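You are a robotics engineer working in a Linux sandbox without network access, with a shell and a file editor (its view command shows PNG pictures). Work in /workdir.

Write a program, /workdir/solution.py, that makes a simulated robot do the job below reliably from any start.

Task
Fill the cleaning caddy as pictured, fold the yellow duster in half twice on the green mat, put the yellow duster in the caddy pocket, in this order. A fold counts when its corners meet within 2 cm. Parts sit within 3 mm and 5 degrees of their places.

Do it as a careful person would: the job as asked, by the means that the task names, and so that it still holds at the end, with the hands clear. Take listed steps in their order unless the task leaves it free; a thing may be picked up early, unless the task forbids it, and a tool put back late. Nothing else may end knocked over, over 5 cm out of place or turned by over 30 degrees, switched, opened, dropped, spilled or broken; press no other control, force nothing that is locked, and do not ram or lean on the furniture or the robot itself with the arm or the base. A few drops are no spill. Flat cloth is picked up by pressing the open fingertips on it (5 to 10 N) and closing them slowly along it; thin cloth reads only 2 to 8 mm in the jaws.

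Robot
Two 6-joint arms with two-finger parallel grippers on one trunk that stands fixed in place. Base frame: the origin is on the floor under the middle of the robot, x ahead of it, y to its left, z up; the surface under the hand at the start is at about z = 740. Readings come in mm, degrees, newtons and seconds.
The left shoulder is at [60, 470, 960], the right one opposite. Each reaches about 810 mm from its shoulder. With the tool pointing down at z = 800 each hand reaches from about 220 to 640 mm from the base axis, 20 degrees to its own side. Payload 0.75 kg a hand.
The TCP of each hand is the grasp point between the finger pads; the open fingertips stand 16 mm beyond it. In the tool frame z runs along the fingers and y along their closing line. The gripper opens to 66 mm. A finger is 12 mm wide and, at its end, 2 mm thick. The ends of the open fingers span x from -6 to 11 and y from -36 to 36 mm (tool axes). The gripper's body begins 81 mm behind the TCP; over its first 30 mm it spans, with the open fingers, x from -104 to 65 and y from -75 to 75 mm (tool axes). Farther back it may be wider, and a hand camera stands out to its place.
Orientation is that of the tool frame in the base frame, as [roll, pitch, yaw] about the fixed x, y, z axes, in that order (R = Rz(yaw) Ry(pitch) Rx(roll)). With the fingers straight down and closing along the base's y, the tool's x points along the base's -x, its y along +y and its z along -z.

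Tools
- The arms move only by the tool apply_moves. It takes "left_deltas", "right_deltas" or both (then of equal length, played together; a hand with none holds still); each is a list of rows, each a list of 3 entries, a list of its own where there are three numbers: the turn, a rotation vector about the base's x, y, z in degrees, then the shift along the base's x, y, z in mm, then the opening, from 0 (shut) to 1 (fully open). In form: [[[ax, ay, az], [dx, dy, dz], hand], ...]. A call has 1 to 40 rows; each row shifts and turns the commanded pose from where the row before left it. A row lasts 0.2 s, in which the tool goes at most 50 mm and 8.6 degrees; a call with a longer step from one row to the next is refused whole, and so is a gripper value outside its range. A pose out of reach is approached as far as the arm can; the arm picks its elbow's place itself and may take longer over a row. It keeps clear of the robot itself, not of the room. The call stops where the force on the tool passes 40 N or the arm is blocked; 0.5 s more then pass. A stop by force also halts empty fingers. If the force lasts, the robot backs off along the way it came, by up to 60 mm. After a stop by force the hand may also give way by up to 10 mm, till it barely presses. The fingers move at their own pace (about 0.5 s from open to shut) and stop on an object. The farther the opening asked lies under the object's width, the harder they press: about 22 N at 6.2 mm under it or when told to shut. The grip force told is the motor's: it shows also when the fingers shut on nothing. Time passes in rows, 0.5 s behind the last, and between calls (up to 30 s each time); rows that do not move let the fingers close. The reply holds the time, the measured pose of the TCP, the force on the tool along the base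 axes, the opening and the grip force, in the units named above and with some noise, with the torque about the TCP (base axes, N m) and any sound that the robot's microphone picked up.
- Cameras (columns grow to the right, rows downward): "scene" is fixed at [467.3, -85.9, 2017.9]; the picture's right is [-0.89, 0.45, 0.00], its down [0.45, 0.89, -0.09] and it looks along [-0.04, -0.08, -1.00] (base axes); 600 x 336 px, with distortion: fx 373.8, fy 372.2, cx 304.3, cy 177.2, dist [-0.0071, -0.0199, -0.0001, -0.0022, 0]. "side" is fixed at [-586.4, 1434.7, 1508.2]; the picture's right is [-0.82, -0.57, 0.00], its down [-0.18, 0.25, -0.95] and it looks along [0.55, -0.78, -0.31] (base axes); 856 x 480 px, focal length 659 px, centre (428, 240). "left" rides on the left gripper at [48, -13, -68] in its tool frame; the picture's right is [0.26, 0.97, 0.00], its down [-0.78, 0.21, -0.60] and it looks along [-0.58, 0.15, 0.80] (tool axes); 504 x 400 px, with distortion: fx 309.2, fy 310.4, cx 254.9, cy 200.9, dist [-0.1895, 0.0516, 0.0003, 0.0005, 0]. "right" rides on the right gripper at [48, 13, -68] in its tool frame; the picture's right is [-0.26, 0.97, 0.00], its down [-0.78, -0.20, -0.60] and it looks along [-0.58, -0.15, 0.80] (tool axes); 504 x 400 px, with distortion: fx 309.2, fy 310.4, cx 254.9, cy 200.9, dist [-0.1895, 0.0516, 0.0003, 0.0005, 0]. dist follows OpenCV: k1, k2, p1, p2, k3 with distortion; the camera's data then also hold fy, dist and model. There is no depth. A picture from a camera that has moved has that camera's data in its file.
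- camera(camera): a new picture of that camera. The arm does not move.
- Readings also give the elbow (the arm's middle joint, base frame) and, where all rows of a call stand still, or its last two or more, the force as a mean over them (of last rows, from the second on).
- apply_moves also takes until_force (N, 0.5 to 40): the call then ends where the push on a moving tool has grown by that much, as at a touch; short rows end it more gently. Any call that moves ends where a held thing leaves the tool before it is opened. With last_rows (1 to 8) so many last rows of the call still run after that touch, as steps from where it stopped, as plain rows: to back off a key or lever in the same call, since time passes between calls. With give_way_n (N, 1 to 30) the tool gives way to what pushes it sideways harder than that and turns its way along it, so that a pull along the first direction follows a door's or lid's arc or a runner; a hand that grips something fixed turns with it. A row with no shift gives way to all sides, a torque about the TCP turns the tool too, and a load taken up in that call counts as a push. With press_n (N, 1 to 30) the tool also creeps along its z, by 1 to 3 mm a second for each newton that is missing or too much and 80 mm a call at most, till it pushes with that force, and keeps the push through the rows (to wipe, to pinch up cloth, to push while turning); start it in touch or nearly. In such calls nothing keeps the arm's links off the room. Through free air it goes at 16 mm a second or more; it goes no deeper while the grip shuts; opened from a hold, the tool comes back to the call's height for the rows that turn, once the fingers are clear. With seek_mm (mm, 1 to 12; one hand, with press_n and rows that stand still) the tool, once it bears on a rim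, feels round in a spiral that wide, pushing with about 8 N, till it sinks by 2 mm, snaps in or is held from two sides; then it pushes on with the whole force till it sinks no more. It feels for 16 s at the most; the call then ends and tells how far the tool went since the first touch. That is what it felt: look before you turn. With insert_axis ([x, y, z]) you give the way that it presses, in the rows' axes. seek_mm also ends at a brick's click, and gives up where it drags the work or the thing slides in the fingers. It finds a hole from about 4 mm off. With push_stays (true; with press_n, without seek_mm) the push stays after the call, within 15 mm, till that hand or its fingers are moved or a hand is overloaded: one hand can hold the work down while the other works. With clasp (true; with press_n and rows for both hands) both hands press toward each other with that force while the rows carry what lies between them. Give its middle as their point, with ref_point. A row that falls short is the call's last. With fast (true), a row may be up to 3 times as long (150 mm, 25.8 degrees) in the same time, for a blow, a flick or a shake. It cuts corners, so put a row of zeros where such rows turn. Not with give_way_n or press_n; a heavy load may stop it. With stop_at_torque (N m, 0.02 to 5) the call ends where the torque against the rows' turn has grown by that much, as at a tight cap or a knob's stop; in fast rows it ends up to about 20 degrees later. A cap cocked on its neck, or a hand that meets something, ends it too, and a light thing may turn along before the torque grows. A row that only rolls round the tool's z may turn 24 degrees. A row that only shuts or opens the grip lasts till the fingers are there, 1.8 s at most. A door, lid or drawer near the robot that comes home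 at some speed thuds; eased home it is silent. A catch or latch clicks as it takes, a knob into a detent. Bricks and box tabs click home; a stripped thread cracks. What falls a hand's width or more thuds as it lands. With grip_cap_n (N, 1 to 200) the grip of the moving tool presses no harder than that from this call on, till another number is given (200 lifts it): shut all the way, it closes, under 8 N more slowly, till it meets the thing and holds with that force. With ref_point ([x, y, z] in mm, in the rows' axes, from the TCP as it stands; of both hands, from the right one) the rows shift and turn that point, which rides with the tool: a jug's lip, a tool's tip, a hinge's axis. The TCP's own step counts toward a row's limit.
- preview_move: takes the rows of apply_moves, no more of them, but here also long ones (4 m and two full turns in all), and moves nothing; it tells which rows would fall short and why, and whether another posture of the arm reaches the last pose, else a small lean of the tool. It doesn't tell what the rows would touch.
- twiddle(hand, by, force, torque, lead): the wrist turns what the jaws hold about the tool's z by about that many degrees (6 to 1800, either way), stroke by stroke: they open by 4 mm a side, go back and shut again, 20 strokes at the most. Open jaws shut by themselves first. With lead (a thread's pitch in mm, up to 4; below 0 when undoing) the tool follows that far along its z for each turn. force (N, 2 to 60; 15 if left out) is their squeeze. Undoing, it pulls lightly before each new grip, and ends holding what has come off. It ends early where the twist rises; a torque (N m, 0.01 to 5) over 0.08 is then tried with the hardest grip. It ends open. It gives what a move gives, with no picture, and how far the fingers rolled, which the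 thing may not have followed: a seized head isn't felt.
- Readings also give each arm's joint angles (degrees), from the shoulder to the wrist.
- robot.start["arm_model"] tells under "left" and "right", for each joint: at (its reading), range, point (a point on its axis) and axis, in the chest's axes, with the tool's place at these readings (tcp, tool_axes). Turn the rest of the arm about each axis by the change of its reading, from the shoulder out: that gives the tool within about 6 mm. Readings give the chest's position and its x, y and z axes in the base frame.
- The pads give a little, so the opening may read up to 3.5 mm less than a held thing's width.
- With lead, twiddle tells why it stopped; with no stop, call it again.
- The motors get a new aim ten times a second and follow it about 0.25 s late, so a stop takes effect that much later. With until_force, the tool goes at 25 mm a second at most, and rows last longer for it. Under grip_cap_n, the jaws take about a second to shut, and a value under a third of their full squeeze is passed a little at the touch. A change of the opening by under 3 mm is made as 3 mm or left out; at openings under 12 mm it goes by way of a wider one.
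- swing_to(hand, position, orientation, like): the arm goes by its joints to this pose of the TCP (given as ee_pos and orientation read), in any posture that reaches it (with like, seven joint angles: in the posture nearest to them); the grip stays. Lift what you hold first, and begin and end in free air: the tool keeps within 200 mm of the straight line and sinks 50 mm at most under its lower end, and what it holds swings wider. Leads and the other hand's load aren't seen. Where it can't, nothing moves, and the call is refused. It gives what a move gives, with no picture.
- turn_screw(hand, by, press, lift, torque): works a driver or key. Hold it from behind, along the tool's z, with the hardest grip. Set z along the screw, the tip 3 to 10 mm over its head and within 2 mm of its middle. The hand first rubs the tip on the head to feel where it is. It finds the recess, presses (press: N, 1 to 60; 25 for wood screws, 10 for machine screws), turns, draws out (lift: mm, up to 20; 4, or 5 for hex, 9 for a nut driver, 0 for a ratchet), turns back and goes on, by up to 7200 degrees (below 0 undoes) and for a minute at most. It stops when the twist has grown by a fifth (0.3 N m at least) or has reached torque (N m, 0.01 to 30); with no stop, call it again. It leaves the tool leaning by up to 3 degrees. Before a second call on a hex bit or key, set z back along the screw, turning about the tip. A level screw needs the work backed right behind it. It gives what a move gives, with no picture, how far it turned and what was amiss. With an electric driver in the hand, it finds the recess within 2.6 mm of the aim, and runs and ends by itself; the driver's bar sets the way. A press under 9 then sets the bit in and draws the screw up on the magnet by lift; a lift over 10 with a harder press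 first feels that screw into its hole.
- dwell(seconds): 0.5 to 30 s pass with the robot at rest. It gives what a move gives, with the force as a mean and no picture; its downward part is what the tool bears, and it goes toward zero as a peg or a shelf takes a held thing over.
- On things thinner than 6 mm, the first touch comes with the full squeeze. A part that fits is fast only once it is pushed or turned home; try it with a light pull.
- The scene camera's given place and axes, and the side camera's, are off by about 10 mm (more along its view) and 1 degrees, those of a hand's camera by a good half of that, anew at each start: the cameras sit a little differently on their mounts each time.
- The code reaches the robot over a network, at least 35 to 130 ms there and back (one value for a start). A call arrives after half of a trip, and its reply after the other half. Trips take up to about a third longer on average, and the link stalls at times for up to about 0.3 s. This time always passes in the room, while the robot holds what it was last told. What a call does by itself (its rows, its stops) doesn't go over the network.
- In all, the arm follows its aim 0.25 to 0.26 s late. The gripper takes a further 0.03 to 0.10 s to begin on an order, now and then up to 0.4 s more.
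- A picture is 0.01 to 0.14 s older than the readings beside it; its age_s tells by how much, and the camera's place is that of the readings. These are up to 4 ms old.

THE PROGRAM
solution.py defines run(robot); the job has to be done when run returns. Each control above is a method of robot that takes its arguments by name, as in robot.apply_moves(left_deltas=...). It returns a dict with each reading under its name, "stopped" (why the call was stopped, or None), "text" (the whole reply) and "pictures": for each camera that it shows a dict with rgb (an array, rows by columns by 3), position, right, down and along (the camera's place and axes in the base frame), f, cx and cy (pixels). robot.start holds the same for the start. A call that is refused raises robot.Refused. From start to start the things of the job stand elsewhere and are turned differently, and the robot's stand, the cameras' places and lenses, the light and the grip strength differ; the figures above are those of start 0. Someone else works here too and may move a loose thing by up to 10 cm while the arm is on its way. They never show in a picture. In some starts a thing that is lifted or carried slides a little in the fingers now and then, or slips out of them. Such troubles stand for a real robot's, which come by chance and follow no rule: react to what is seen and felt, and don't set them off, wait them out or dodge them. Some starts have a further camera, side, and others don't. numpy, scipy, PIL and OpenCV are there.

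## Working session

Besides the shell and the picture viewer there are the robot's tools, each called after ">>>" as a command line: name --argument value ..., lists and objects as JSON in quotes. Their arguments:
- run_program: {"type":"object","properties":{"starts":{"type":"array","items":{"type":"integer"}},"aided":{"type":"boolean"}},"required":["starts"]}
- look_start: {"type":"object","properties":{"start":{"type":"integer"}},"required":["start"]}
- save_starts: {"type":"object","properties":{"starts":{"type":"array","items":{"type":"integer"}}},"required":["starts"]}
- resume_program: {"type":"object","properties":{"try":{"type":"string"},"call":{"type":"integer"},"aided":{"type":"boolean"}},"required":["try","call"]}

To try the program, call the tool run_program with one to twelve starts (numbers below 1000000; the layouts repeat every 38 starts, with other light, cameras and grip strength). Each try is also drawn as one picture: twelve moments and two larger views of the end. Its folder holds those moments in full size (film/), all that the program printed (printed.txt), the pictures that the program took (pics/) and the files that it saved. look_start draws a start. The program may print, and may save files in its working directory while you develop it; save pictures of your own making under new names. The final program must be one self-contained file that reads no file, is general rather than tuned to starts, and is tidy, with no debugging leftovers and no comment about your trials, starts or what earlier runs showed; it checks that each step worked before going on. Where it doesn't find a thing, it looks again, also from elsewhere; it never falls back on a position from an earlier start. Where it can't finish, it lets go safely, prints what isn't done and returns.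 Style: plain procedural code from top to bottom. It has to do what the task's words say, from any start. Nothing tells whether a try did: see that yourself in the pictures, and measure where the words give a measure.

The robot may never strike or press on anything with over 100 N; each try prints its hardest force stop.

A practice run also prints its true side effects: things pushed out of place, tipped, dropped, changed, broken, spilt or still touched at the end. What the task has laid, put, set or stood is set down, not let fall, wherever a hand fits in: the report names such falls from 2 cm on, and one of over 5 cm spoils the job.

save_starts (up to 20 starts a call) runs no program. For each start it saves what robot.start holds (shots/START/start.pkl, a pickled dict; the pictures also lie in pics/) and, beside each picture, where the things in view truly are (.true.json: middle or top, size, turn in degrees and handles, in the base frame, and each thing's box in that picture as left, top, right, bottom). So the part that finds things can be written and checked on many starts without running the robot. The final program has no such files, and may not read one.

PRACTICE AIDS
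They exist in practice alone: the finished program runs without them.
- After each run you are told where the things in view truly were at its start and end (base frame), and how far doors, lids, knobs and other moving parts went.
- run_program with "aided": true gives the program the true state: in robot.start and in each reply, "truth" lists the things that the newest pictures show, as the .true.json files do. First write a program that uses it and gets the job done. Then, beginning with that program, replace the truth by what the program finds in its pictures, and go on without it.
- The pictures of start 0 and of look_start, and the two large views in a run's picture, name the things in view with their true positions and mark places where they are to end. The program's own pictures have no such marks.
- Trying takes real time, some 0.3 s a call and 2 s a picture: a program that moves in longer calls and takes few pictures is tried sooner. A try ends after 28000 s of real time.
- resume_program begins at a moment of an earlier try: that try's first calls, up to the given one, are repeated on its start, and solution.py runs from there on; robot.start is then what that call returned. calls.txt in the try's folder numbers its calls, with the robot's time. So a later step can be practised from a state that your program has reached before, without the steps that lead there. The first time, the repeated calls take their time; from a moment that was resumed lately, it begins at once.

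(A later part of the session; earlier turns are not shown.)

```bash
cd /workdir; cat src/p8_handle.py
```

```text
# ---------------------------------------------------------------- handling the parts

# Stages on the way into a hole: the share of the lean that is left and the low edge's offset, both along
# the foot's x and y, and that edge's height over the rim.
ROUND_ENTRY = [((0, 1), (0, -3), 6), ((0, 1), (0, -3), -7), ((0, 1), (0, 1.5), -9), ((0, .4), (0, .5), -11), ((0, 0), (0, 0), -13)]
BOX_ENTRY = [((1, 1), (-4.5, -4), 6), ((1, 1), (-4.5, -4), -7), ((1, 1), (-3, 1), -8.5), ((1, .4), (-1, .5), -10),
             ((1, 0), (2, 0), -11), ((.3, 0), (2, 0), -12), ((0, 0), (0, 0), -13)]


def above(bot, hand, tool, gap):
    """The nearest pose over this one at which the hand and its load are well clear of everything."""
    for rise in range(30, 200, 15):
        higher = raised(hand, *tool, tool[0][2] + rise)
        if clearance(hand, *higher, gap, obstacles(bot), bot[hand]['load']) > 22:
            break
    return higher


def withdraw(bot, hand):
    """Lift a hand, gently and straight up at first."""
    here = pose(bot, hand)
    first, last = raised(hand, *here, here[0][2] + 24), above(bot, hand, here, bot[hand]['gap'])
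    follow(bot, {hand: line(hand, here, first, 6) + line(hand, first, last, 16) + [inverse(hand, *last)] * 2})


def note_hold(bot, hand, name, held):
    """Note a part's pose in the hand; its load includes room for the part to slide down."""
    points = held[0] + part_points(name) @ held[1].T
    bot[hand].update(holds=name, held=held, load=np.concatenate([points, points - 12 * pose(bot, hand)[1][2]]))


def note_release(bot, hand):
    bot['last seen'][bot[hand]['holds']] = pose(bot, hand)[0]
    bot[hand].update(holds=None, load=())


def is_gripping(arm):
    return arm['gap'] > max(arm['width'] - 22, 4) and arm['squeeze'] > 2


def in_tool_frame(view):
    return {**view, 'p': view['mount'][0], 'R': view['mount'][1], 'open': np.ones_like(view['rgb'][..., 0])}


def marks_on(name, view, held):
    """A gripped part's exact pose in the hand, and the points on its edges that a picture shows, with their directions.

    A soft part is flattened between the pads.
    """
    part, view = PARTS[name], in_tool_frame(view)
    scale = np.array([1, (view['gap'] + 2) / part['width'] if 'soft' in part else 1, 1])
    points, along = part_edges(part, (view['p'] - held[0]) @ held[1] / scale)
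    points, along = held[0] + points * scale @ held[1].T, unit(along * scale) @ held[1].T
    shown = ~meets_fingers(view['p'], points - view['p'], view['gap'], 0)
    points, along = points[shown], along[shown]
    change = fit_pose([view], lambda eye: (points, along), np.zeros(3), np.eye(3), np.array([.6, 1.2, .5, .6, .3, .6]), (8, 5, 3))[:2]
    points, along, held = change[0] + points @ change[1].T, along @ change[1].T, compose(change, held)
    pixels, _, good, _ = measure_edges(view, points, along, 5, ())
    points = view['p'] + unit(rays(view, pixels) @ view['R'].T) * norm(points - view['p'])[:, None]
    return held, ((points[good] - held[0]) @ held[1], along[good] @ held[1])


def mark_hold(bot, hand):
    held, bot[hand]['marks'] = marks_on(bot[hand]['holds'], look(bot, hand), bot[hand]['held'])
    say('   marks', len(bot[hand]['marks'][0]), held[0] - bot[hand]['held'][0], turn_of(held[1] @ bot[hand]['held'][1].T))  # DEV
    note_hold(bot, hand, bot[hand]['holds'], held)


def fit_hold(marks, views, held, sunk=0.):
    """How well pictures bear out a part in the hand, from 0 to 1, and its pose there.

    It can slide between the pads and swing about them. So much of its foot is hidden.
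    """
    centre, shown, best = invert(held)[0], marks[0][:, 2] > sunk - 3, (0, held)
    edges, views = (marks[0][shown] - centre, marks[1][shown]), [in_tool_frame(view) for view in views]
    guesses = [(0, 0, 4), (0, 0, 9), (0, 0, 16)] + [(slide, swing, 12) for swing in (0, -5, 5, -11, 11, -20, 20, -32, 32)
                                                    for slide in (0, -4, 4, -8, -13, -20)][1:]
    for count, (slide, swing, reach) in enumerate(guesses):
        R = rot_y(swing) @ held[1]
        reaches = [reach] + [r for r in (11, 7, 4, 3, 2) if r < reach]
        p, R, _, share = fit_pose(views, lambda eye: edges, R[:, 2] * slide, R, np.array([3, .3, 3, .3, 4, .3]), reaches)
        foot = p - R @ centre
        best = max(best, (share - min(.006 * norm(foot - held[0]), .08), (foot, R)), key=lambda fit: fit[0])
        if best[0] > (.85 if count < 8 else .75):
            break
    return best


def check_hold(bot, hand, views, sunk=0.):
    """Update how the part sits in the hand: from all these pictures if they agree, else from the last."""
    arm = bot[hand]
    if not is_gripping(arm):
        raise Trouble(f'the {arm["holds"]} is not in the hand')
    share, held = fit_hold(arm['marks'], views[-1:], arm['held'], sunk)
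    if len(views) > 1:
        joint = fit_hold(arm['marks'], views, arm['held'], sunk)
        share, held = joint if joint[0] > share - .08 else (share, held)
    say('   held', arm['holds'], 'gap %.1f' % arm['gap'], held[0] - arm['held'][0], turn_of(held[1] @ arm['held'][1].T), 'share %.2f' % share)  # DEV
    if share > .45:
        note_hold(bot, hand, arm['holds'], held)


def centred(name, held):
    """A part's pose once the pads have pushed it into the middle and squared it up with themselves."""
    p, R = held
    axis = unit(R[:, 2] * [1, 0, 1])
    across = np.array([0., 1., 0.])
    square = np.c_[np.cross(across, axis), across, axis]
    turns = [square @ rot_z(angle) for angle in (0, 90, 180, 270)]
    R_new = max(turns, key=lambda t: np.trace(t.T @ R)) if 'size' in PARTS[name] else square
    height = -p @ R[:, 2]
    return (p + R[:, 2] * height) * [1, 0, 1] - axis * height, R_new


def look_closely(bot, hand, name, R):
    """Bring a part's pose up to date from a near picture; it may have been moved a little, or be gone."""
    old = bot['parts'][name]
    middle = middle_of(name, old)
    view = inspect(bot, hand, middle, R, 175, obstacles(bot), other_parts(bot, name))
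    share, bot['parts'][name] = pin_down(bot, name, [view], old)
    if share < .7 and not seek_part(bot, name, [view], middle[:2] - 130, middle[:2] + 130,
                                    standing_turns(name) if is_standing(old) else lying_turns(name)) and share < .5:
        bot['last seen'][name] = middle
        del bot['parts'][name]
    if name not in bot['parts'] or norm(middle_of(name, bot['parts'][name]) - middle) > 25:
        raise Trouble(f'the {name} is not where it was')


def pick_up(bot, hand, name, grip, tool):
    """Take a part with this grip, from about this pose of the tool."""
    TAG[0] = 'pick ' + name  # DEV
    look_closely(bot, hand, name, tool[1])
    tool = best_reach(hand, name, bot['parts'][name], grip['at'], grip['gap'], obstacles(bot, name))[1]
    if tool is None:
        raise Trouble(f'the {name} has to be taken in another way')
    travel(bot, hand, above(bot, hand, tool, grip['gap']), obstacles(bot), gap=grip['gap'])
    near = raised(hand, *tool, tool[0][2] + 24)
    follow(bot, {hand: line(hand, pose(bot, hand), near, 16) + line(hand, near, tool, 6)})
    say('   first', pose(bot, hand)[0] - tool[0])  # DEV
    settle(bot, hand, *tool, 3)
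    say('   grip', hand, name, 'tilt %.0f' % np.degrees(np.arccos(-tool[1][2, 2])), grip['at'][0], 'off', pose(bot, hand)[0] - tool[0])  # DEV
    bot[hand]['width'] = grip['width']
    set_grip(bot, hand, grip['width'], 3)
    set_grip(bot, hand, 0, 2)
    note_hold(bot, hand, name, centred(name, compose(invert(pose(bot, hand)), bot['parts'].pop(name))))
    if not is_gripping(bot[hand]):
        raise Trouble(f'the fingers missed the {name}')
    mark_hold(bot, hand)
    withdraw(bot, hand)


def tool_for(bot, hand, where):
    """The tool's best pose for having the held part at a pose, or None."""
    arm, end = bot[hand], (where[0] + 4 * UP, where[1])
    return best_reach(hand, arm['holds'], end, invert(arm['held']), arm['width'] + ROOM_TO_LET_GO, obstacles(bot))[1]


def aligned(bot, hand, where):
    """The tool's pose, turned as little as can be, for having the held part at a pose."""
    M = where[1].T @ pose(bot, hand)[1] @ bot[hand]['held'][1]
    angle = np.degrees(np.arctan2(M[1, 0] - M[0, 1], M[0, 0] + M[1, 1]))
    spin = rot_z(180 * np.round(angle / 180) if 'size' in PARTS[bot[hand]['holds']] else angle)
    return compose((where[0], where[1] @ spin), invert(bot[hand]['held']))


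def carry_over(bot, hand, where):
    """Carry the held part to well above a pose, and see that it still sits fit to go there; gives the picture."""
    for _ in range(3):
        tool = tool_for(bot, hand, where)
        if tool is None:
            break
        travel(bot, hand, above(bot, hand, tool, bot[hand]['gap']), obstacles(bot), rest=2)
        view = look(bot, hand)
        check_hold(bot, hand, [view])
        p, R = aligned(bot, hand, (where[0] + 4 * UP, where[1]))
        cost = strain(hand, p, R) + crowding(hand, p, R, bot[hand]['gap'] + ROOM_TO_LET_GO, obstacles(bot))
        if norm((p - tool[0])[:2]) < 12 and cost < np.inf:
            return view
    raise Trouble(f'the {bot[hand]["holds"]} cannot be put there as it is held')


def hover(bot, hand, where, height):
    """Lower the held part to some height over a pose, and take a picture there."""
    path = line(hand, pose(bot, hand), aligned(bot, hand, (where[0] + height * UP, where[1])), 10)
    follow(bot, {hand: path + path[-1:] * 2})
    return look(bot, hand)


def let_go(bot, hand, where, room):
    arm, name = bot[hand], bot[hand]['holds']
    note_release(bot, hand)
    bot['parts'][name] = where
    arm['grip'] = (arm['gap'] - 3) / FULL_OPENING
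    set_grip(bot, hand, room + (arm['width'] if 'soft' in PARTS[name] else arm['gap'] + 1), 3)
    withdraw(bot, hand)


def set_down(bot, hand, where):
    TAG[0] = 'set ' + bot[hand]['holds']  # DEV
    views = [carry_over(bot, hand, where), hover(bot, hand, where, 18)]
    check_hold(bot, hand, views)
    p, R = aligned(bot, hand, where)
    follow(bot, {hand: line(hand, pose(bot, hand), (p + 6 * UP, R), 5) + line(hand, (p + 6 * UP, R), (p - UP, R), 2)})
    say('   set', where[0], 'off', pose(bot, hand)[0] - p, bot[hand]['force'])  # DEV
    let_go(bot, hand, where, ROOM_TO_GRIP)


def way_in(bot, rim, wish):
    """Poses of the right tool that ease its part into a hole, from an upright pose at the rim.

    It comes down leaning, if it can towards a wished side, till the low edge or corner of its foot bears in the
    hole; it slides on till that meets the wall, and straightens up.
    """
    arm, best = bot['right'], (-np.inf, None)
    part, solids = PARTS[arm['holds']], other_parts(bot, arm['holds'])
    points = arm['held'][0] + part_points(arm['holds']) @ arm['held'][1].T
    slopes = np.degrees(np.arcsin(np.minimum(np.array([6., 3.7]) / part['foot'], [.19, .28])))
    sides = list(product((-1, 1), repeat=2)) if 'size' in part else [rot_z(angle)[:2, 0] for angle in range(0, 360, 30)]
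    for side, steepness in product(sides, (1, .75, .55)):
        frame, signs = (rim[1], np.array(side)) if 'size' in part else (rim[1] @ rot_z(heading(side) - 90), np.array([0, 1]))
        low, poses = np.r_[signs * part['foot'], 0], []
        for shares, ahead, up in BOX_ENTRY if 'size' in part else ROUND_ENTRY:
            pitch, roll = signs * slopes * shares * steepness
            lean = frame @ rot_y(pitch) @ turn([-roll, 0, 0])
            foot = rim[0] + frame @ (low + np.r_[signs * ahead, up]) - lean @ low
            poses.append(compose((foot, lean @ frame.T @ rim[1]), invert(arm['held'])))
        free = min(clearance('right', *tool, arm['gap'], solids, points) for tool in poses[:4])
        towards_camera = unit(frame @ low) @ poses[-1][1][:, 0]
        merit = min(free, 8) + min(joint_room('right', *poses[0]), 5) + 10 * steepness + unit(frame @ np.r_[signs, 0]) @ wish
        merit += 2 * towards_camera if 'size' in part else -abs(towards_camera)
        best = max(best, (merit, poses), key=lambda option: option[0])
    return best[1]


def enter(bot, offset):
    """Try to get the right hand's part down into its hole, aiming off by an offset; tells whether it went in."""
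    arm, home = bot['right'], seat(bot['caddy'], bot['right']['holds'])
    p, R = aligned(bot, 'right', home)
    over, *below = way_in(bot, compose((p + HOLE_DEPTH * UP + offset, R), arm['held']), -2 * offset)
    move(bot, 'right', *over, 4)
    bias = np.clip((pose(bot, 'right')[0] - over[0]) * .5, -1.5, 1.5)
    log = [pose(bot, 'right')[0] - over[0]]  # DEV
    for goal, turned in below:
        move(bot, 'right', goal - bias, turned, 2)
        log.append(np.r_[pose(bot, 'right')[0] - goal, arm['force'][2]][2:])  # DEV
        if pose(bot, 'right')[0][2] - goal[2] > 6:
            say('   STUCK', offset[:2], *log)  # DEV
            return False
    say('   IN', offset[:2], *log)  # DEV
    fingertips = np.min(finger_points(arm['gap']) @ R[2])
    move(bot, 'right', at_height((p + offset + pose(bot, 'right')[0]) / 2, max(p[2] - 2, home[0][2] + HOLE_DEPTH + 1 - fingertips)), R, 3)
    say('   down', pose(bot, 'right')[0] - p, arm['force'])  # DEV
    check_hold(bot, 'right', [look(bot, 'right')], HOLE_DEPTH + 3)
    return is_seated(compose(pose(bot, 'right'), arm['held']), home, 7)


def is_seated(where, home, within):
    say('   seated?', where[0] - home[0], 'tilt %.1f' % np.degrees(np.arccos(min(1, where[1][:, 2] @ home[1][:, 2]))))  # DEV
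    return norm(where[0] - home[0]) < within and where[1][:, 2] @ home[1][:, 2] > np.cos(np.radians(within))


def is_in_its_hole(bot, name):
    """Look at a part's hole, if need be from two more sides."""
    home, blockers = seat(bot['caddy'], name), other_parts(bot, name) + caddy_solids(bot['caddy'])
    target = middle_of(name, home) + 15 * UP
    for roll in (None, -50, 50):
        view = look(bot, 'right') if roll is None else inspect(
            bot, 'right', target, facing('right', target, 0, roll), 190, obstacles(bot), other_parts(bot, name))
        p, R, in_sight, share = fit_part(name, [view], *home, blockers, [2, 2, 2, 1, 1, 1], (10, 7, 4, 2))
        say('   check', name, 'n %d share %.2f' % (in_sight, share))  # DEV
        if in_sight > 20 and share > .55 and is_seated((p, R), home, 6):
            return True
    return False


def insert(bot):
    """Put the right hand's part into its hole, with new pictures for each try."""
    name = bot['right']['holds']
    TAG[0] = 'insert ' + name  # DEV
    for attempt in range(8):
        views = [carry_over(bot, 'right', seat(bot['caddy'], name))]
        if not check_caddy(bot, views[0]) and attempt % 3 == 0 or attempt == 4:
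            find_caddy(bot)
            continue
        views.append(hover(bot, 'right', seat(bot['caddy'], name), HOLE_DEPTH + 13))
        check_hold(bot, 'right', views)
        check_caddy(bot, views[1])
        if enter(bot, rot_z(137 * attempt)[:, 0] * 1.2 * (attempt > 0)):
            let_go(bot, 'right', seat(bot['caddy'], name), ROOM_TO_LET_GO)
            say('   END', name, truth_of(name))  # DEV
            if not is_in_its_hole(bot, name):
                del bot['parts'][name]
                raise Trouble(f'the {name} is not in its hole')
            bot['filled'].append(name)
            return
        withdraw(bot, 'right')
    raise Trouble(f'the {name} does not go into its hole')


def advance(bot, name):
    """Take a part to its hole, or if the right hand can't do that well, to a place from which it can."""
    if name not in bot['parts']:
        find_again(bot, name)
    start = bot['parts'][name]
    cost, grip, tool, _ = plan_carry(bot, 'right', name, start, [(0, seat(bot['caddy'], name))], {})
    hand, end = 'right', None
    for lying in (False, True):
        if cost > (1e3 if lying else 5):
            ends = meeting_places(bot, name, lying)
            for carrier in HANDS:
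                plan = plan_carry(bot, carrier, name, start, ends, {})
                if plan[0] + 1 < cost:
                    hand, (cost, grip, tool, end) = carrier, plan
    if grip is None:
        raise Trouble(f'there is no way to take the {name}')
    pick_up(bot, hand, name, grip, tool)
    if end is None:
        insert(bot)
    else:
        set_down(bot, hand, end)


def put_aside(bot, hand):
    """Set a part down on a free place: upright if its hold allows, else lying."""
    for lying in (False, True):
        for _, where in meeting_places(bot, bot[hand]['holds'], lying):
            if tool_for(bot, hand, where):
                make_way(bot, hand, obstacles(bot))
                return set_down(bot, hand, where)
    raise Trouble(f'there is no place for the {bot[hand]["holds"]}')


def empty_hands(bot):
    """After a mishap: lift the hands clear, and set down what they still hold."""
    for hand in HANDS:
        if bot[hand]['holds'] and not is_gripping(bot[hand]):
            note_release(bot, hand)
        if not bot[hand]['holds']:
            set_grip(bot, hand, max(bot[hand]['gap'], bot[hand]['width']) + ROOM_TO_LET_GO)
        if clearance(hand, *pose(bot, hand), bot[hand]['gap'], obstacles(bot) + unexplored(bot), bot[hand]['load']) < 10:
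            withdraw(bot, hand)
        if bot[hand]['holds']:
            put_aside(bot, hand)


def stow(bot, name):
    """Get a part into its hole, whatever mishaps there are on the way; tells whether that worked."""
    say('==', name)  # DEV
    mishap = False
    for _ in range(12):
        try:
            if mishap:
                empty_hands(bot)
            advance(bot, name)
            mishap = False
        except Trouble as trouble:
            print(f'{trouble}; trying again')
            say('TROUBLE', trouble)  # DEV
            mishap = True
        if name in bot['filled']:
            return True
    return False
```

```bash
cd /workdir; cat t_s.py; python3 t_s.py 036 cfg,gaps,R,under,pressed,patted 1 4 14 19 20 22 7 9 13 15 16 0
```

```text
import sys,re
run=sys.argv[1]; keys=sys.argv[2].split(',')
for s in sys.argv[3:]:
    o=s+':'
    for l in open(f'runs/{run}_start{s}/say.txt'):
        m=re.match(r'\[\d+ \d+s\] (\S+) (.*)',l)
        if m and m[1] in keys:
            t=re.sub(r' +',' ',m[2]).replace('. ',' ').replace('.]',']').replace('[ ','[')
            o+=('\n   ' if len(t)>60 else ' | ')+m[1]+' '+t
    print(o)
1: | cfg 46 5 0 9 25 25 8 50 | R pairs 284 284 | gaps 2.8 3.1 | R pairs 11 3 | gaps 3.6 3.6 | R [0 -6 5] [-8 6 4] z749 max 15 | gaps 3.4 | under 0.16 [81 93 79 73] | R [-5 -15 2] [-8 4 1] z754 max 17 | pressed [-8 -11 2] [-8 5 -1] z749 max 15 [-2.4 -0.1 -1.8] | patted [-7 -12 1] [-9 5 0] z750 max 15 | pressed [-10 -13 2] [-11 3 -1] z749 max 16 [-1.2 -0.1 -1.3] | patted [-9 -13 2] [-10 4 -1] z749 max 16
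4: | cfg 46 5 0 42 25 25 0 66 | R pairs 283 284 | gaps 2.2 2.2 | R pairs 8 4 | gaps 3.4 1.9 | R [-3 -3 4] [-6 2 4] z749 max 12 | gaps 4.3 | under 0.08 [79 93 79 76] | R [-5 -7 0] [-4 2 2] z752 max 9 | pressed [-5 -6 0] [-3 4 3] z752 max 9 [-0.3 -0.3 -0.8] | patted [-4 -6 1] [-2 3 3] z752 max 9 | pressed [-6 -7 0] [-3 2 3] z749 max 9 [1.1 -0.2 -0.3] | patted [-5 -6 1] [-3 3 3] z750 max 8
14: | cfg 46 5 0 62 30 20 0 66 | R pairs 283 283 | gaps 2.4 2.1 | R pairs 8 5 | gaps 2.8 1.8 | R [-1 -3 6] [-6 3 4] z749 max 12 | gaps 4.2 | under 0.08 [79 91 79 74] | R [3 -12 1] [3 3 2] z752 max 15 | pressed [1 -12 -1] [1 3 2] z751 max 13 [-1.7 -0.3 -0 ] | patted [1 -12 -1] [1 3 2] z750 max 14 | pressed [0 -12 -1] [1 3 2] z751 max 13 [-0.8 -0.1 0.2] | patted [1 -11 0] [2 3 3] z750 max 12
19: | cfg 46 5 0 9 25 25 8 50 | R pairs 284 284 | gaps 2.2 2.2 | R pairs 13 3 | gaps 3.4 1.9 | R [-4 -6 2] [-8 3 2] z749 max 13 | gaps 4.0 | under 0.12 [81 92 80 74] | R [-5 -13 0] [-8 2 2] z753 max 13 | pressed [-7 -14 0] [-8 2 2] z754 max 16 [0.2 -0.5 -0.6] | patted [-6 -13 0] [-7 2 2] z752 max 14 | pressed [-8 -12 -1] [-8 2 3] z749 max 13 [-1.9 0.1 -0.4] | patted [-7 -12 -1] [-7 4 3] z749 max 12
20: | cfg 46 5 0 42 25 25 0 66 | R pairs 284 284 | gaps 4.3 2.3 | R pairs 10 5 | gaps 6.7 2.0 | R [-3 -6 2] [0 8 7] z749 max 11 | gaps 4.7 | under 0.10 [80 88 81 74] | R [5 -12 6] [-3 7 3] z760 max 21 | pressed [2 -17 5] [-3 8 3] z752 max 23 [0.1 1.3 -0.4] | patted [2 -18 4] [-4 8 3] z751 max 23 | pressed [-1 -21 2] [-1 10 5] z749 max 24 [0.3 0.1 0.1] | patted [0 -19 3] [-2 9 5] z751 max 23
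22: | cfg 46 5 0 62 30 20 0 66 | R pairs 284 283 | gaps 5.0 2.2 | R pairs 9 6 | gaps 3.5 1.9 | R [-4 -4 2] [-6 2 4] z749 max 13 | gaps 4.2 | under 0.02 [80 85 81 76] | R [3 -8 2] [-12 16 5] z749 max 30 | pressed [3 -6 2] [-11 17 5] z751 max 29 [-0.2 -0.5 -0.9] | patted [3 -7 2] [-11 17 5] z749 max 29 | pressed [1 -8 1] [-10 17 5] z751 max 29 [1.8 -0.4 -0.6] | patted [2 -7 3] [-11 17 4] z750 max 29
7: | cfg 46 5 0 9 25 25 8 50 | R pairs 283 283 | gaps 2.2 3.5 | R pairs 8 5 | gaps 3.3 2.0 | R [1 -1 5] [-7 0 3] z749 max 11 | gaps 4.4 | under 0.08 [78 106 80 74] | R [-17 -21 -5] [-10 -5 -2] z755 max 24 | pressed [-19 -22 -4] [-10 -6 -1] z755 max 24 [0.8 1.6 -0.6] | patted [-19 -23 -3] [-9 -5 -1] z752 max 24 | pressed [-20 -24 -2] [-9 -4 1] z748 max 25 [0.5 2.2 -0.6] | patted [-20 -25 -2] [-9 -4 1] z748 max 25
9: | cfg 46 5 0 42 25 25 0 66 | R pairs 284 285 | gaps 2.2 2.2 | R pairs 10 4 | gaps 3.5 1.9 | R [-1 -6 6] [-7 7 6] z749 max 15 | gaps 3.8 | under 0.94 [3 93 77 72] | R [0 -18 4] [-4 6 8] z746 max 22 | gaps 3.8 | under 0.29 [83 91 74 75] | R [2 -14 3] [3 13 11] z751 max 19 | pressed [-3 -21 3] [7 16 10] z750 max 26 [-0.9 0.1 -1.3] | patted [-3 -22 3] [5 14 11] z748 max 26 | pressed [-7 -25 1] [6 15 10] z748 max 30 [0.1 -0.4 -0.8] | patted [-4 -22 2] [6 15 10] z748 max 27
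13: | cfg 46 5 0 62 30 20 0 66
15: | cfg 46 5 0 9 25 25 8 50 | R pairs 283 284 | gaps 1.8 2.1 | R pairs 10 4 | gaps 3.1 1.8 | R [-2 -2 6] [-6 4 4] z749 max 13 | gaps 3.9 | under 0.04 [81 106 82 74] | R [-10 -17 -2] [-11 -1 0] z762 max 23 | pressed [-8 -15 -1] [-12 -1 0] z763 max 22 [1 -0.7 -0.7] | patted [-9 -17 -3] [-10 -1 1] z761 max 22 | pressed [-11 -22 -3] [-11 0 1] z749 max 23 [1.5 -0.8 -0.1] | patted [-10 -21 -2] [-10 1 2] z753 max 22
16: | cfg 46 5 0 42 25 25 0 66 | R pairs 284 284 | gaps 2.0 3.1 | R pairs 10 4 | gaps 4.8 1.7 | R [-1 -4 2] [-9 0 2] z749 max 12 | gaps 7.3 | under 0.69 [2 100 84 74] | R [-4 -17 -4] [-10 -1 3] z762 max 25 | gaps 3.9 | under 0.92 [2 115 96 78] | R [-7 -20 -5] [-9 -2 -2] z758 max 25 | gaps 3.6 | under 0.94 [2 91 78 74] | R [2 -20 -9] [-6 1 1] z754 max 23 | gaps 8.1 | under 0.94 [3 112 85 67] | R [-6 -28 -10] [-7 -1 -2] z754 max 30 | gaps 4.2 | under 0.96 [1 82 75 70] | R [-4 -31 -7] [-4 0 -3] z754 max 33 | gaps 3.9 | under 0.31 [1 86 82 74] | R pairs 202 13
0: | cfg 46 5 0 62 30 20 0 66 | R pairs 283 283 | gaps 4.2 2.3 | R pairs 13 4 | gaps 6.1 4.9 | R [3 -2 5] [-13 7 5] z749 max 20 | gaps 4.2 | under 0.18 [79 93 80 73] | R [1 -21 3] [-13 10 6] z749 max 32 | pressed [1 -21 3] [-13 9 5] z750 max 32 [1.6 0.9 -1.2] | patted [1 -21 3] [-13 9 6] z749 max 32 | pressed [-2 -25 1] [-13 10 6] z748 max 33 [2.3 0.5 -1.2] | patted [1 -22 3] [-13 10 6] z749 max 33
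```

```bash
cd /workdir; ls runs | sed 's/_start.*//' | uniq -c | tail -22
```

```text
      4 015
     12 016
     12 017
     12 018
     12 019
     12 020
     12 021
     12 022
      2 023
     12 024
      1 025
      3 026
      6 027
      9 028
      1 029
      1 030
      1 031
      8 032
     12 033
     12 034
     12 035
     12 036
```

```bash
cd /workdir; cat src/x_log.py; for e in e15 e16 e17 e18 e19; do echo "--- $e"; head -c 1300 $e.py; done
```

```text
# ---- development harness (not part of the final program)
import pickle, traceback, time
LOG = []
TRUTH = {}
LIMIT = [1500]
np.set_printoptions(precision=1, suppress=True, linewidth=200)


class Spy:
    def __init__(self, robot):
        self.robot, self.start, self.Refused, self.clock, self.n = robot, robot.start, robot.Refused, 0, 0
        TRUTH.update({t['name']: t for t in robot.start.get('truth', [])})

    def __getattr__(self, name):
        def call(**kw):
            if self.clock > LIMIT[0]:
                raise SystemError('time cap')
            r = getattr(self.robot, name)(**kw)
            self.n += 1
            for t in r.get('truth', []):
                o = TRUTH.get(t['name'])
                if o and 'centre' in t and t['name'] in (*PARTS, 'cleaning caddy', 'yellow duster') and BOT and t['name'] not in TAG[0]:
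                    if norm(np.subtract(t['centre'], o['centre'])) > 4:
                        say('!! MOVED', t['name'], o['centre'], t['centre'], t.get('tilt'), 'during', name, TAG[0])
            TRUTH.update({t['name']: t for t in r.get('truth', [])})
            self.clock = r.get('clock', self.clock)
            e = dict(call=name, n=self.n, kw=kw, reply={k: v for k, v in r.items() if k != 'text'}, clock=self.clock, tag=TAG[0])
            if BOT:
                e['bot'] = {h: {k: np.copy(v) for k, v in BOT[0][h].items() if k in ('aim', 'errors', 'gap', 'lead')} for h in HANDS}
                e['mat'] = BOT[0].get('mat')
                e['state'] = pickle.dumps({k: v for k, v in BOT[0].items() if k not in ('robot', 'ground')})
            LOG.append(e)
            return r
        return call


TAG, BOT, OFFSET = [''], [], [0]
import os
START = int(os.getcwd().split('start')[-1].split('_')[0]) if 'start' in os.getcwd() else -1


def say(*a):
    with open('say.txt', 'a') as f:
        print('[%d %.0fs]' % (BOT[0]['robot'].n, BOT[0]['robot'].clock), *a, file=f)


def run(robot):
    bot = wake(Spy(robot))
    BOT.append(bot)
    try:
        experiment(bot)
    except Exception:
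        say(traceback.format_exc())
        print(traceback.format_exc()[-100:])
    finally:
        pickle.dump({k: v for k, v in bot.items() if k != 'robot'}, open('bot.pkl', 'wb'))
        pickle.dump(LOG, open('log.pkl', 'wb'))


def truth_off(bot, name, p):
    if name not in TRUTH or 'green mat' not in TRUTH:
        return ''
    c = at_height(bot['mat'], 0) + rot_z(bot['mat'][2]) @ (np.array(TRUTH[name]['centre'], float) - at_height(TRUTH['green mat']['top'], 0))
    return 'TRUTH %s tilt %s' % (np.round((p - c)[:2], 1), TRUTH[name].get('tilt'))


def truth_of(name):
    t = TRUTH.get(name)
    return t and (t['centre'], t.get('tilt'), 'caddy', TRUTH['cleaning caddy']['centre'])


def load_state(bot, run, call):
    entry = [e for e in pickle.load(open(f'/workdir/runs/{run}/log.pkl', 'rb')) if e['n'] == call][0]
    old = pickle.load(open(f'/workdir/runs/{run}/bot.pkl', 'rb'))
    bot.update(pickle.loads(entry['state']))
    if 'ground' in old:
        bot['ground'] = old['ground']
    note_readings(bot, bot['robot'].start)
    bot['robot'].n = call


def cal_point(bot, c):
    return at_height(bot['mat'], 0) + rot_z(bot['mat'][2]) @ (np.array(c, float) - at_height(TRUTH['green mat']['top'], 0))


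def true_corners(bot):
    return np.array([cal_point(bot, c) for c in TRUTH['yellow duster']['own_corners']])


def quick_bearings(bot):
    """calibration (cached by start number); parts and caddy from the truth"""
    import glob
    bot.update({'leaflet': behind_mat(np.array([400., 0, 0])), 'parts': {}, 'filled': [], 'last seen': {}})
    park(bot, HANDS, unexplored(bot))
    scene = look(bot, 'scene')
    old = [pickle.load(open(f, 'rb')) for f in sorted(glob.glob(f'/workdir/runs/*_start{START}/bot.pkl')) if f.split('/')[3] >= '015']
    old = [o for o in old if 'ground' in o]
    if old:
        for k in ('mat', 'gains', 'scene', 'leaflet', 'ground'):
            bot[k] = old[0][k]
        for h in HANDS:
            bot[h]['errors'] = old[0][h]['errors']
    else:
        bot['mat'] = find_mat([scene])
        bot['leaflet'], views = behind_mat(bot['mat']), []
        TAG[0] = 'mat'
        for hand in HANDS:
            target = at_height(bot['mat'], MAT_TOP) + [-30, -SENSE[hand] * 50, 0]
            for p, R in most_varied(hand, viewpoints(hand, target, (300, 460), unexplored(bot), .75), 10):
                views.append(look_from(bot, hand, p, R, unexplored(bot)))
            park(bot, [hand], unexplored(bot))
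        balance_colours(bot, views + [scene])
        calibrate(bot, views, bot['mat'])
        align_scene_camera(bot, scene)
        find_ground(bot, scene)
        bot['leaflet'] = fit_leaflet(views + [scene], fit_leaflet([scene], behind_mat(bot['mat'])))
    k = TRUTH['cleaning caddy']
    bot['caddy'] = (cal_point(bot, k['centre']) + [0, 0, 13], rot_z(k['yaw'] + bot['mat'][2]))
    bot['parts'] = {n: (at_height(cal_point(bot, TRUTH[n]['centre']), TRUTH[n]['foot_top_z'][0]), rot_z(TRUTH[n]['yaw'] * ('size' in PARTS[n])))
                    for n in PARTS if n in TRUTH}


def tell(bot, what):
    C = true_corners(bot)
    f = lambda a: '(' + ' '.join('%.0f' % x for x in a) + ')'
    say(what, *[f(c) for c in C], 'top %.0f open %.2f' % (TRUTH['yellow duster']['top_z'], TRUTH['yellow duster']['lies_open']),
        *[h[0] + f(tip_of(bot, h)) + ' g%.1f F%.0f' % (bot[h]['gap'], bot[h]['force'][2]) for h in HANDS if tip_of(bot, h)[2] < 950])


def corner_report(bot):
    if 'yellow duster' not in TRUTH or 'green mat' not in TRUTH:
        return ''
    T = true_corners(bot)
    out = unit(at_height(T.mean(0) - cal_point(bot, TRUTH['yellow duster']['centre']), 0))
    D = (T[[0, 3, 2, 1]] - T[1]) @ rot_z(heading(out))
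    worst = max(norm(a - b) for a in T for b in T)
    pairs = 'pairs %.0f %.0f' % (norm(T[0] - T[3]), norm(T[1] - T[2]))
    return pairs if worst > 200 else '%s %s z%.0f max %.0f' % (D[:3, 0].round().astype(int), D[:3, 1].round().astype(int), T[:, 2].max(), worst)
--- e15
def plan2(bot, points, across, leans):
    centre = (points['left'] + points['right']) / 2
    end, t = np.array([380, -55, MAT_TOP]), -135
    ways = {}
    for h, p in points.items():
        e = end + rot_z(t - across) @ at_height(p - centre, 0)
        ways[h] = [(p, across, 0, 0), (p + 125 * UP, across, 0, 30)]
        ways[h] += [(a, b, c, 30 if i < 4 else 5) for lean in leans for i, (a, b, c, _) in enumerate(draping(e, t, lean))]
    return plan_stations(bot, ways, 40)


def experiment(bot):
    k = STARTS.index(START)
    bias1, bias2, inset = (0, 3, 6)[k % 3], (0, 4)[k % 2], (0, 4, 8)[k // 2 % 3]
    say('cfg', bias1, bias2, inset)
    C = first_fold(bot, bias=bias1)
    u, v = axes_of(C)
    near = edge_point(bot, (C[0] + C[1]) / 2 + bias2 * v, u, 5)
    points = {'left': near, 'right': edge_point(bot, near + 130 * u, -u, inset)}
    say('lip %.0f' % (((C[0] + C[1]) / 2 - points['left']) @ u + 5), 'skew %.0f' % ((C[2] + C[3] - C[0] - C[1]) @ v / 2))
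    u = np.cross(v, UP)
    points['right'] = edge_point(bot, near + 130 * u, -u, inset)
    points['left'][2], points['right'][2] = MAT_TOP + 2, MAT_TOP + 4
    leans = (33, 10, 25) if k % 4 < 2 else (25, 10, 33)
    cost, plan = plan2(bot, points, heading(-v), leans)
    say('plan2 %.1f' % cost, *[plan[h][-1, 4:] for h in --- e16
VARIANTS = [
    ('base', {}), ('crab-', dict(crab=-.4)), ('crab+', dict(crab=.4)), ('rev', dict(rev=1)), ('base', {}),
    ('turn-', dict(turn=-20)), ('turn+', dict(turn=20)), ('rev', dict(rev=1)), ('rhigh', dict(dz=(0, 12))), ('lhigh', dict(dz=(12, 0))),
    ('rlean', dict(lean=(15, 45))), ('llean', dict(lean=(45, 15))), ('rev', dict(rev=1)), ('base', {}), ('crab-', dict(crab=-.4)), ('low', dict(dz=(-6, -6))),
]


def experiment(bot):
    RUN, CALL, TILT = {100: ('028_start100', 24, -21), 6: ('028_start6', 22, -21)}[START]
    load_state(bot, RUN, CALL)
    TAG[0] = 'yellow duster 2'
    t = -135
    half = norm(tip_of(bot, 'left') - tip_of(bot, 'right')) / 2
    frame, last = rot_z(t + 180), None
    pro = ((196, 142), (176, 120), (112, 104), (52, 60), (12, 14), (0, 11))
    for name, var in VARIANTS:
        sign = -1 if 'rev' in var else 1
        end = np.array([380, -55, MAT_TOP]) if sign > 0 else np.array([425, -20, MAT_TOP])
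        plan = {}
        for i, h in enumerate(HANDS):
            lean, rows = var.get('lean', (30, 30))[i], []
            for k, (b, up) in enumerate(pro):
                spin = var.get('turn', 0) * (1 - b / 196)
                p = end + frame @ [sign * b, var.get('crab', 0) * (98 - b), up + var.get('dz', (0, 0))[i] * (k > 3)] + rot_z(spin) @ f--- e17
def experiment(bot):
    k = STARTS.index(START)
    say('cfg', k % 2, (50, 40)[k // 2 % 2])
    folds(bot)
    transfer(bot, k % 2, (50, 40)[k // 2 % 2])
--- e18
def experiment(bot):
    k = STARTS.index(START)
    cfg = (15, 22, 30)[k % 3], ((36, 10, 6), (28, 10, 5), (45, 10, 6), (36, 10, 9))[k % 4]
    say('cfg', *cfg)
    folds(bot, cfg[0])
    by_corner(bot, *cfg[1])
--- e19
def experiment(bot):
    k = STARTS.index(START)
    INSET[0], BITE[:] = (30, 37)[k % 2], ((46, 0), (46, 11), (54, 5))[k % 3]
    say('cfg', INSET, BITE)
    cloth_test(bot)
```

```bash
cd /workdir; cat t_m.py t_r3.py; grep -n "under\|gaps\|plan3\| R " runs/036_start{7,22,0,4}/say.txt | cut -c1-140; cat runs/036_start7/calls.txt | tail -32 | cut -c1-100
```

```text
"""t_m.py out cols scale run:n1,n2.. : montage of logged pictures (n<0 counts from the end; 'a' all after tag)"""
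from dev import *
out,cols,scale=sys.argv[1],int(sys.argv[2]),float(sys.argv[3]); ims=[];lab=[]
for a in sys.argv[4:]:
    run,ns=a.split(':'); L=[e for e in pickle.load(open(f'runs/{run}/log.pkl','rb')) if e['call']=='camera']
    if ns[0].isalpha(): E=[e for e in L if e['tag'].startswith(ns) and e['kw']['camera']!='scene']
    else: E=[L[int(n)] if int(n)<0 else [e for e in L if e['n']==int(n)][0] for n in ns.split(',')]
    for e in E:
        c=e['kw']['camera']; ims.append(e['reply']['pictures'][c]['rgb'][...,::-1].copy()); lab.append(f"{run[4:]} {e['n']} {c}")
mont(ims,cols,out,scale,lab)
"""corner offsets along the fingers/diagonal through the pocket transfer"""
from dev import *
for run in sys.argv[1:]:
    L=pickle.load(open(f'runs/{run}/log.pkl','rb')); bot=pickle.load(open(f'runs/{run}/bot.pkl','rb'))
    f=lambda a:'('+' '.join('%3.0f'%x for x in a)+')'
    T={}; print(run); last=None
    for e in L:
        T.update({t['name']:t for t in e['reply'].get('truth',[])})
        if e['tag'].endswith('3') and e['call']!='camera':
            D=T['yellow duster']; m=T['green mat']['top']
            C=np.array([at_height(bot['mat'],0)+rot_z(bot['mat'][2])@(np.array(c)-at_height(m,0)) for c in D['own_corners']])
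            b={h:dict(errors=bot[h]['errors']) for h in HANDS}; note_readings(b,e['reply'])
            p,R=pose(b,'right'); tip=tip_of(b,'right')
            if norm(tip-C[1])>120: continue
            ax=unit(at_height(R[:,1],0)); 
            if last is None: sg=np.sign(ax@(C.mean(0)-cal(D['centre']))) if 0 else np.sign(ax@(np.mean(D['own_corners'],0)-np.array(D['centre'])))
            last=1; ax=ax*sg; F=np.c_[ax,np.cross(UP,ax),UP]
            print(e['n'],*[f((C[i]-at_height(tip,742))@F) for i in (0,3,2,1)],'tipz %.0f g%.1f lean %.0f tilt %.0f'%(tip[2]-742,b['right']['gap'],np.degrees(np.arcsin(-R[:,2]@ax)),np.degrees(np.arcsin(R[:,2]@F[:,1]))))
runs/036_start7/say.txt:73:[126 233s] R pairs 283 283
runs/036_start7/say.txt:76:[133 260s] gaps 2.2 3.5
runs/036_start7/say.txt:78:[140 289s] R pairs 8 5
runs/036_start7/say.txt:81:[145 318s] gaps 3.3 2.0
runs/036_start7/say.txt:83:[151 344s] R [ 1 -1  5] [-7  0  3] z749 max 11
runs/036_start7/say.txt:84:[151 344s] plan3 [141.  25.   0.   0.]
runs/036_start7/say.txt:86:[156 361s] gaps 4.4
runs/036_start7/say.txt:87:[158 364s] under 0.08 [ 78. 106.  80.  74.]
runs/036_start7/say.txt:89:[166 392s] R [-17 -21  -5] [-10  -5  -2] z755 max 24
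runs/036_start22/say.txt:74:[126 247s] R pairs 284 283
runs/036_start22/say.txt:77:[133 275s] gaps 5.0 2.2
runs/036_start22/say.txt:79:[139 308s] R pairs 9 6
runs/036_start22/say.txt:85:[147 343s] gaps 3.5 1.9
runs/036_start22/say.txt:87:[153 374s] R [-4 -4  2] [-6  2  4] z749 max 13
runs/036_start22/say.txt:88:[153 374s] plan3 [149.  30.   0.   0.]
runs/036_start22/say.txt:90:[157 389s] gaps 4.2
runs/036_start22/say.txt:91:[159 392s] under 0.02 [80. 85. 81. 76.]
runs/036_start22/say.txt:93:[166 418s] R [ 3 -8  2] [-12  16   5] z749 max 30
runs/036_start0/say.txt:61:[99 182s] R pairs 283 283
runs/036_start0/say.txt:64:[107 212s] gaps 4.2 2.3
runs/036_start0/say.txt:66:[114 242s] R pairs 13 4
runs/036_start0/say.txt:69:[124 272s] gaps 6.1 4.9
runs/036_start0/say.txt:71:[130 300s] R [ 3 -2  5] [-13   7   5] z749 max 20
runs/036_start0/say.txt:72:[130 300s] plan3 [133.  30.   0.   0.]
runs/036_start0/say.txt:74:[137 315s] gaps 4.2
runs/036_start0/say.txt:75:[139 318s] under 0.18 [79. 93. 80. 73.]
runs/036_start0/say.txt:77:[146 346s] R [  1 -21   3] [-13  10   6] z749 max 32
runs/036_start4/say.txt:83:[146 275s] R pairs 283 284
runs/036_start4/say.txt:86:[155 306s] gaps 2.2 2.2
runs/036_start4/say.txt:88:[162 334s] R pairs 8 4
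runs/036_start4/say.txt:91:[167 363s] gaps 3.4 1.9
runs/036_start4/say.txt:93:[173 389s] R [-3 -3  4] [-6  2  4] z749 max 12
runs/036_start4/say.txt:94:[173 389s] plan3 [145.  25.   0.   0.]
runs/036_start4/say.txt:96:[177 404s] gaps 4.3
runs/036_start4/say.txt:97:[179 407s] under 0.08 [79. 93. 79. 76.]
runs/036_start4/say.txt:99:[186 433s] R [-5 -7  0] [-4  2  2] z752 max 9
145 318.4 s apply_moves
146 326.4 s apply_moves
147 334.4 s apply_moves
148 335.6 s apply_moves
149 338.0 s apply_moves
150 344.3 s apply_moves
151 344.6 s camera
152 353.8 s apply_moves
153 355.4 s apply_moves
154 356.1 s apply_moves
155 356.2 s camera
156 361.0 s apply_moves
157 364.0 s apply_moves
158 364.1 s camera
159 372.7 s apply_moves
160 374.7 s apply_moves
161 383.3 s apply_moves
162 384.1 s apply_moves
163 385.2 s apply_moves
164 387.6 s apply_moves
165 392.0 s apply_moves
166 392.4 s camera
167 397.3 s apply_moves
168 399.5 s apply_moves
169 401.1 s apply_moves
170 403.5 s apply_moves
171 404.3 s apply_moves
172 406.4 s apply_moves
173 408.0 s apply_moves
174 410.4 s apply_moves
175 412.8 s apply_moves
176 412.9 s camera
```

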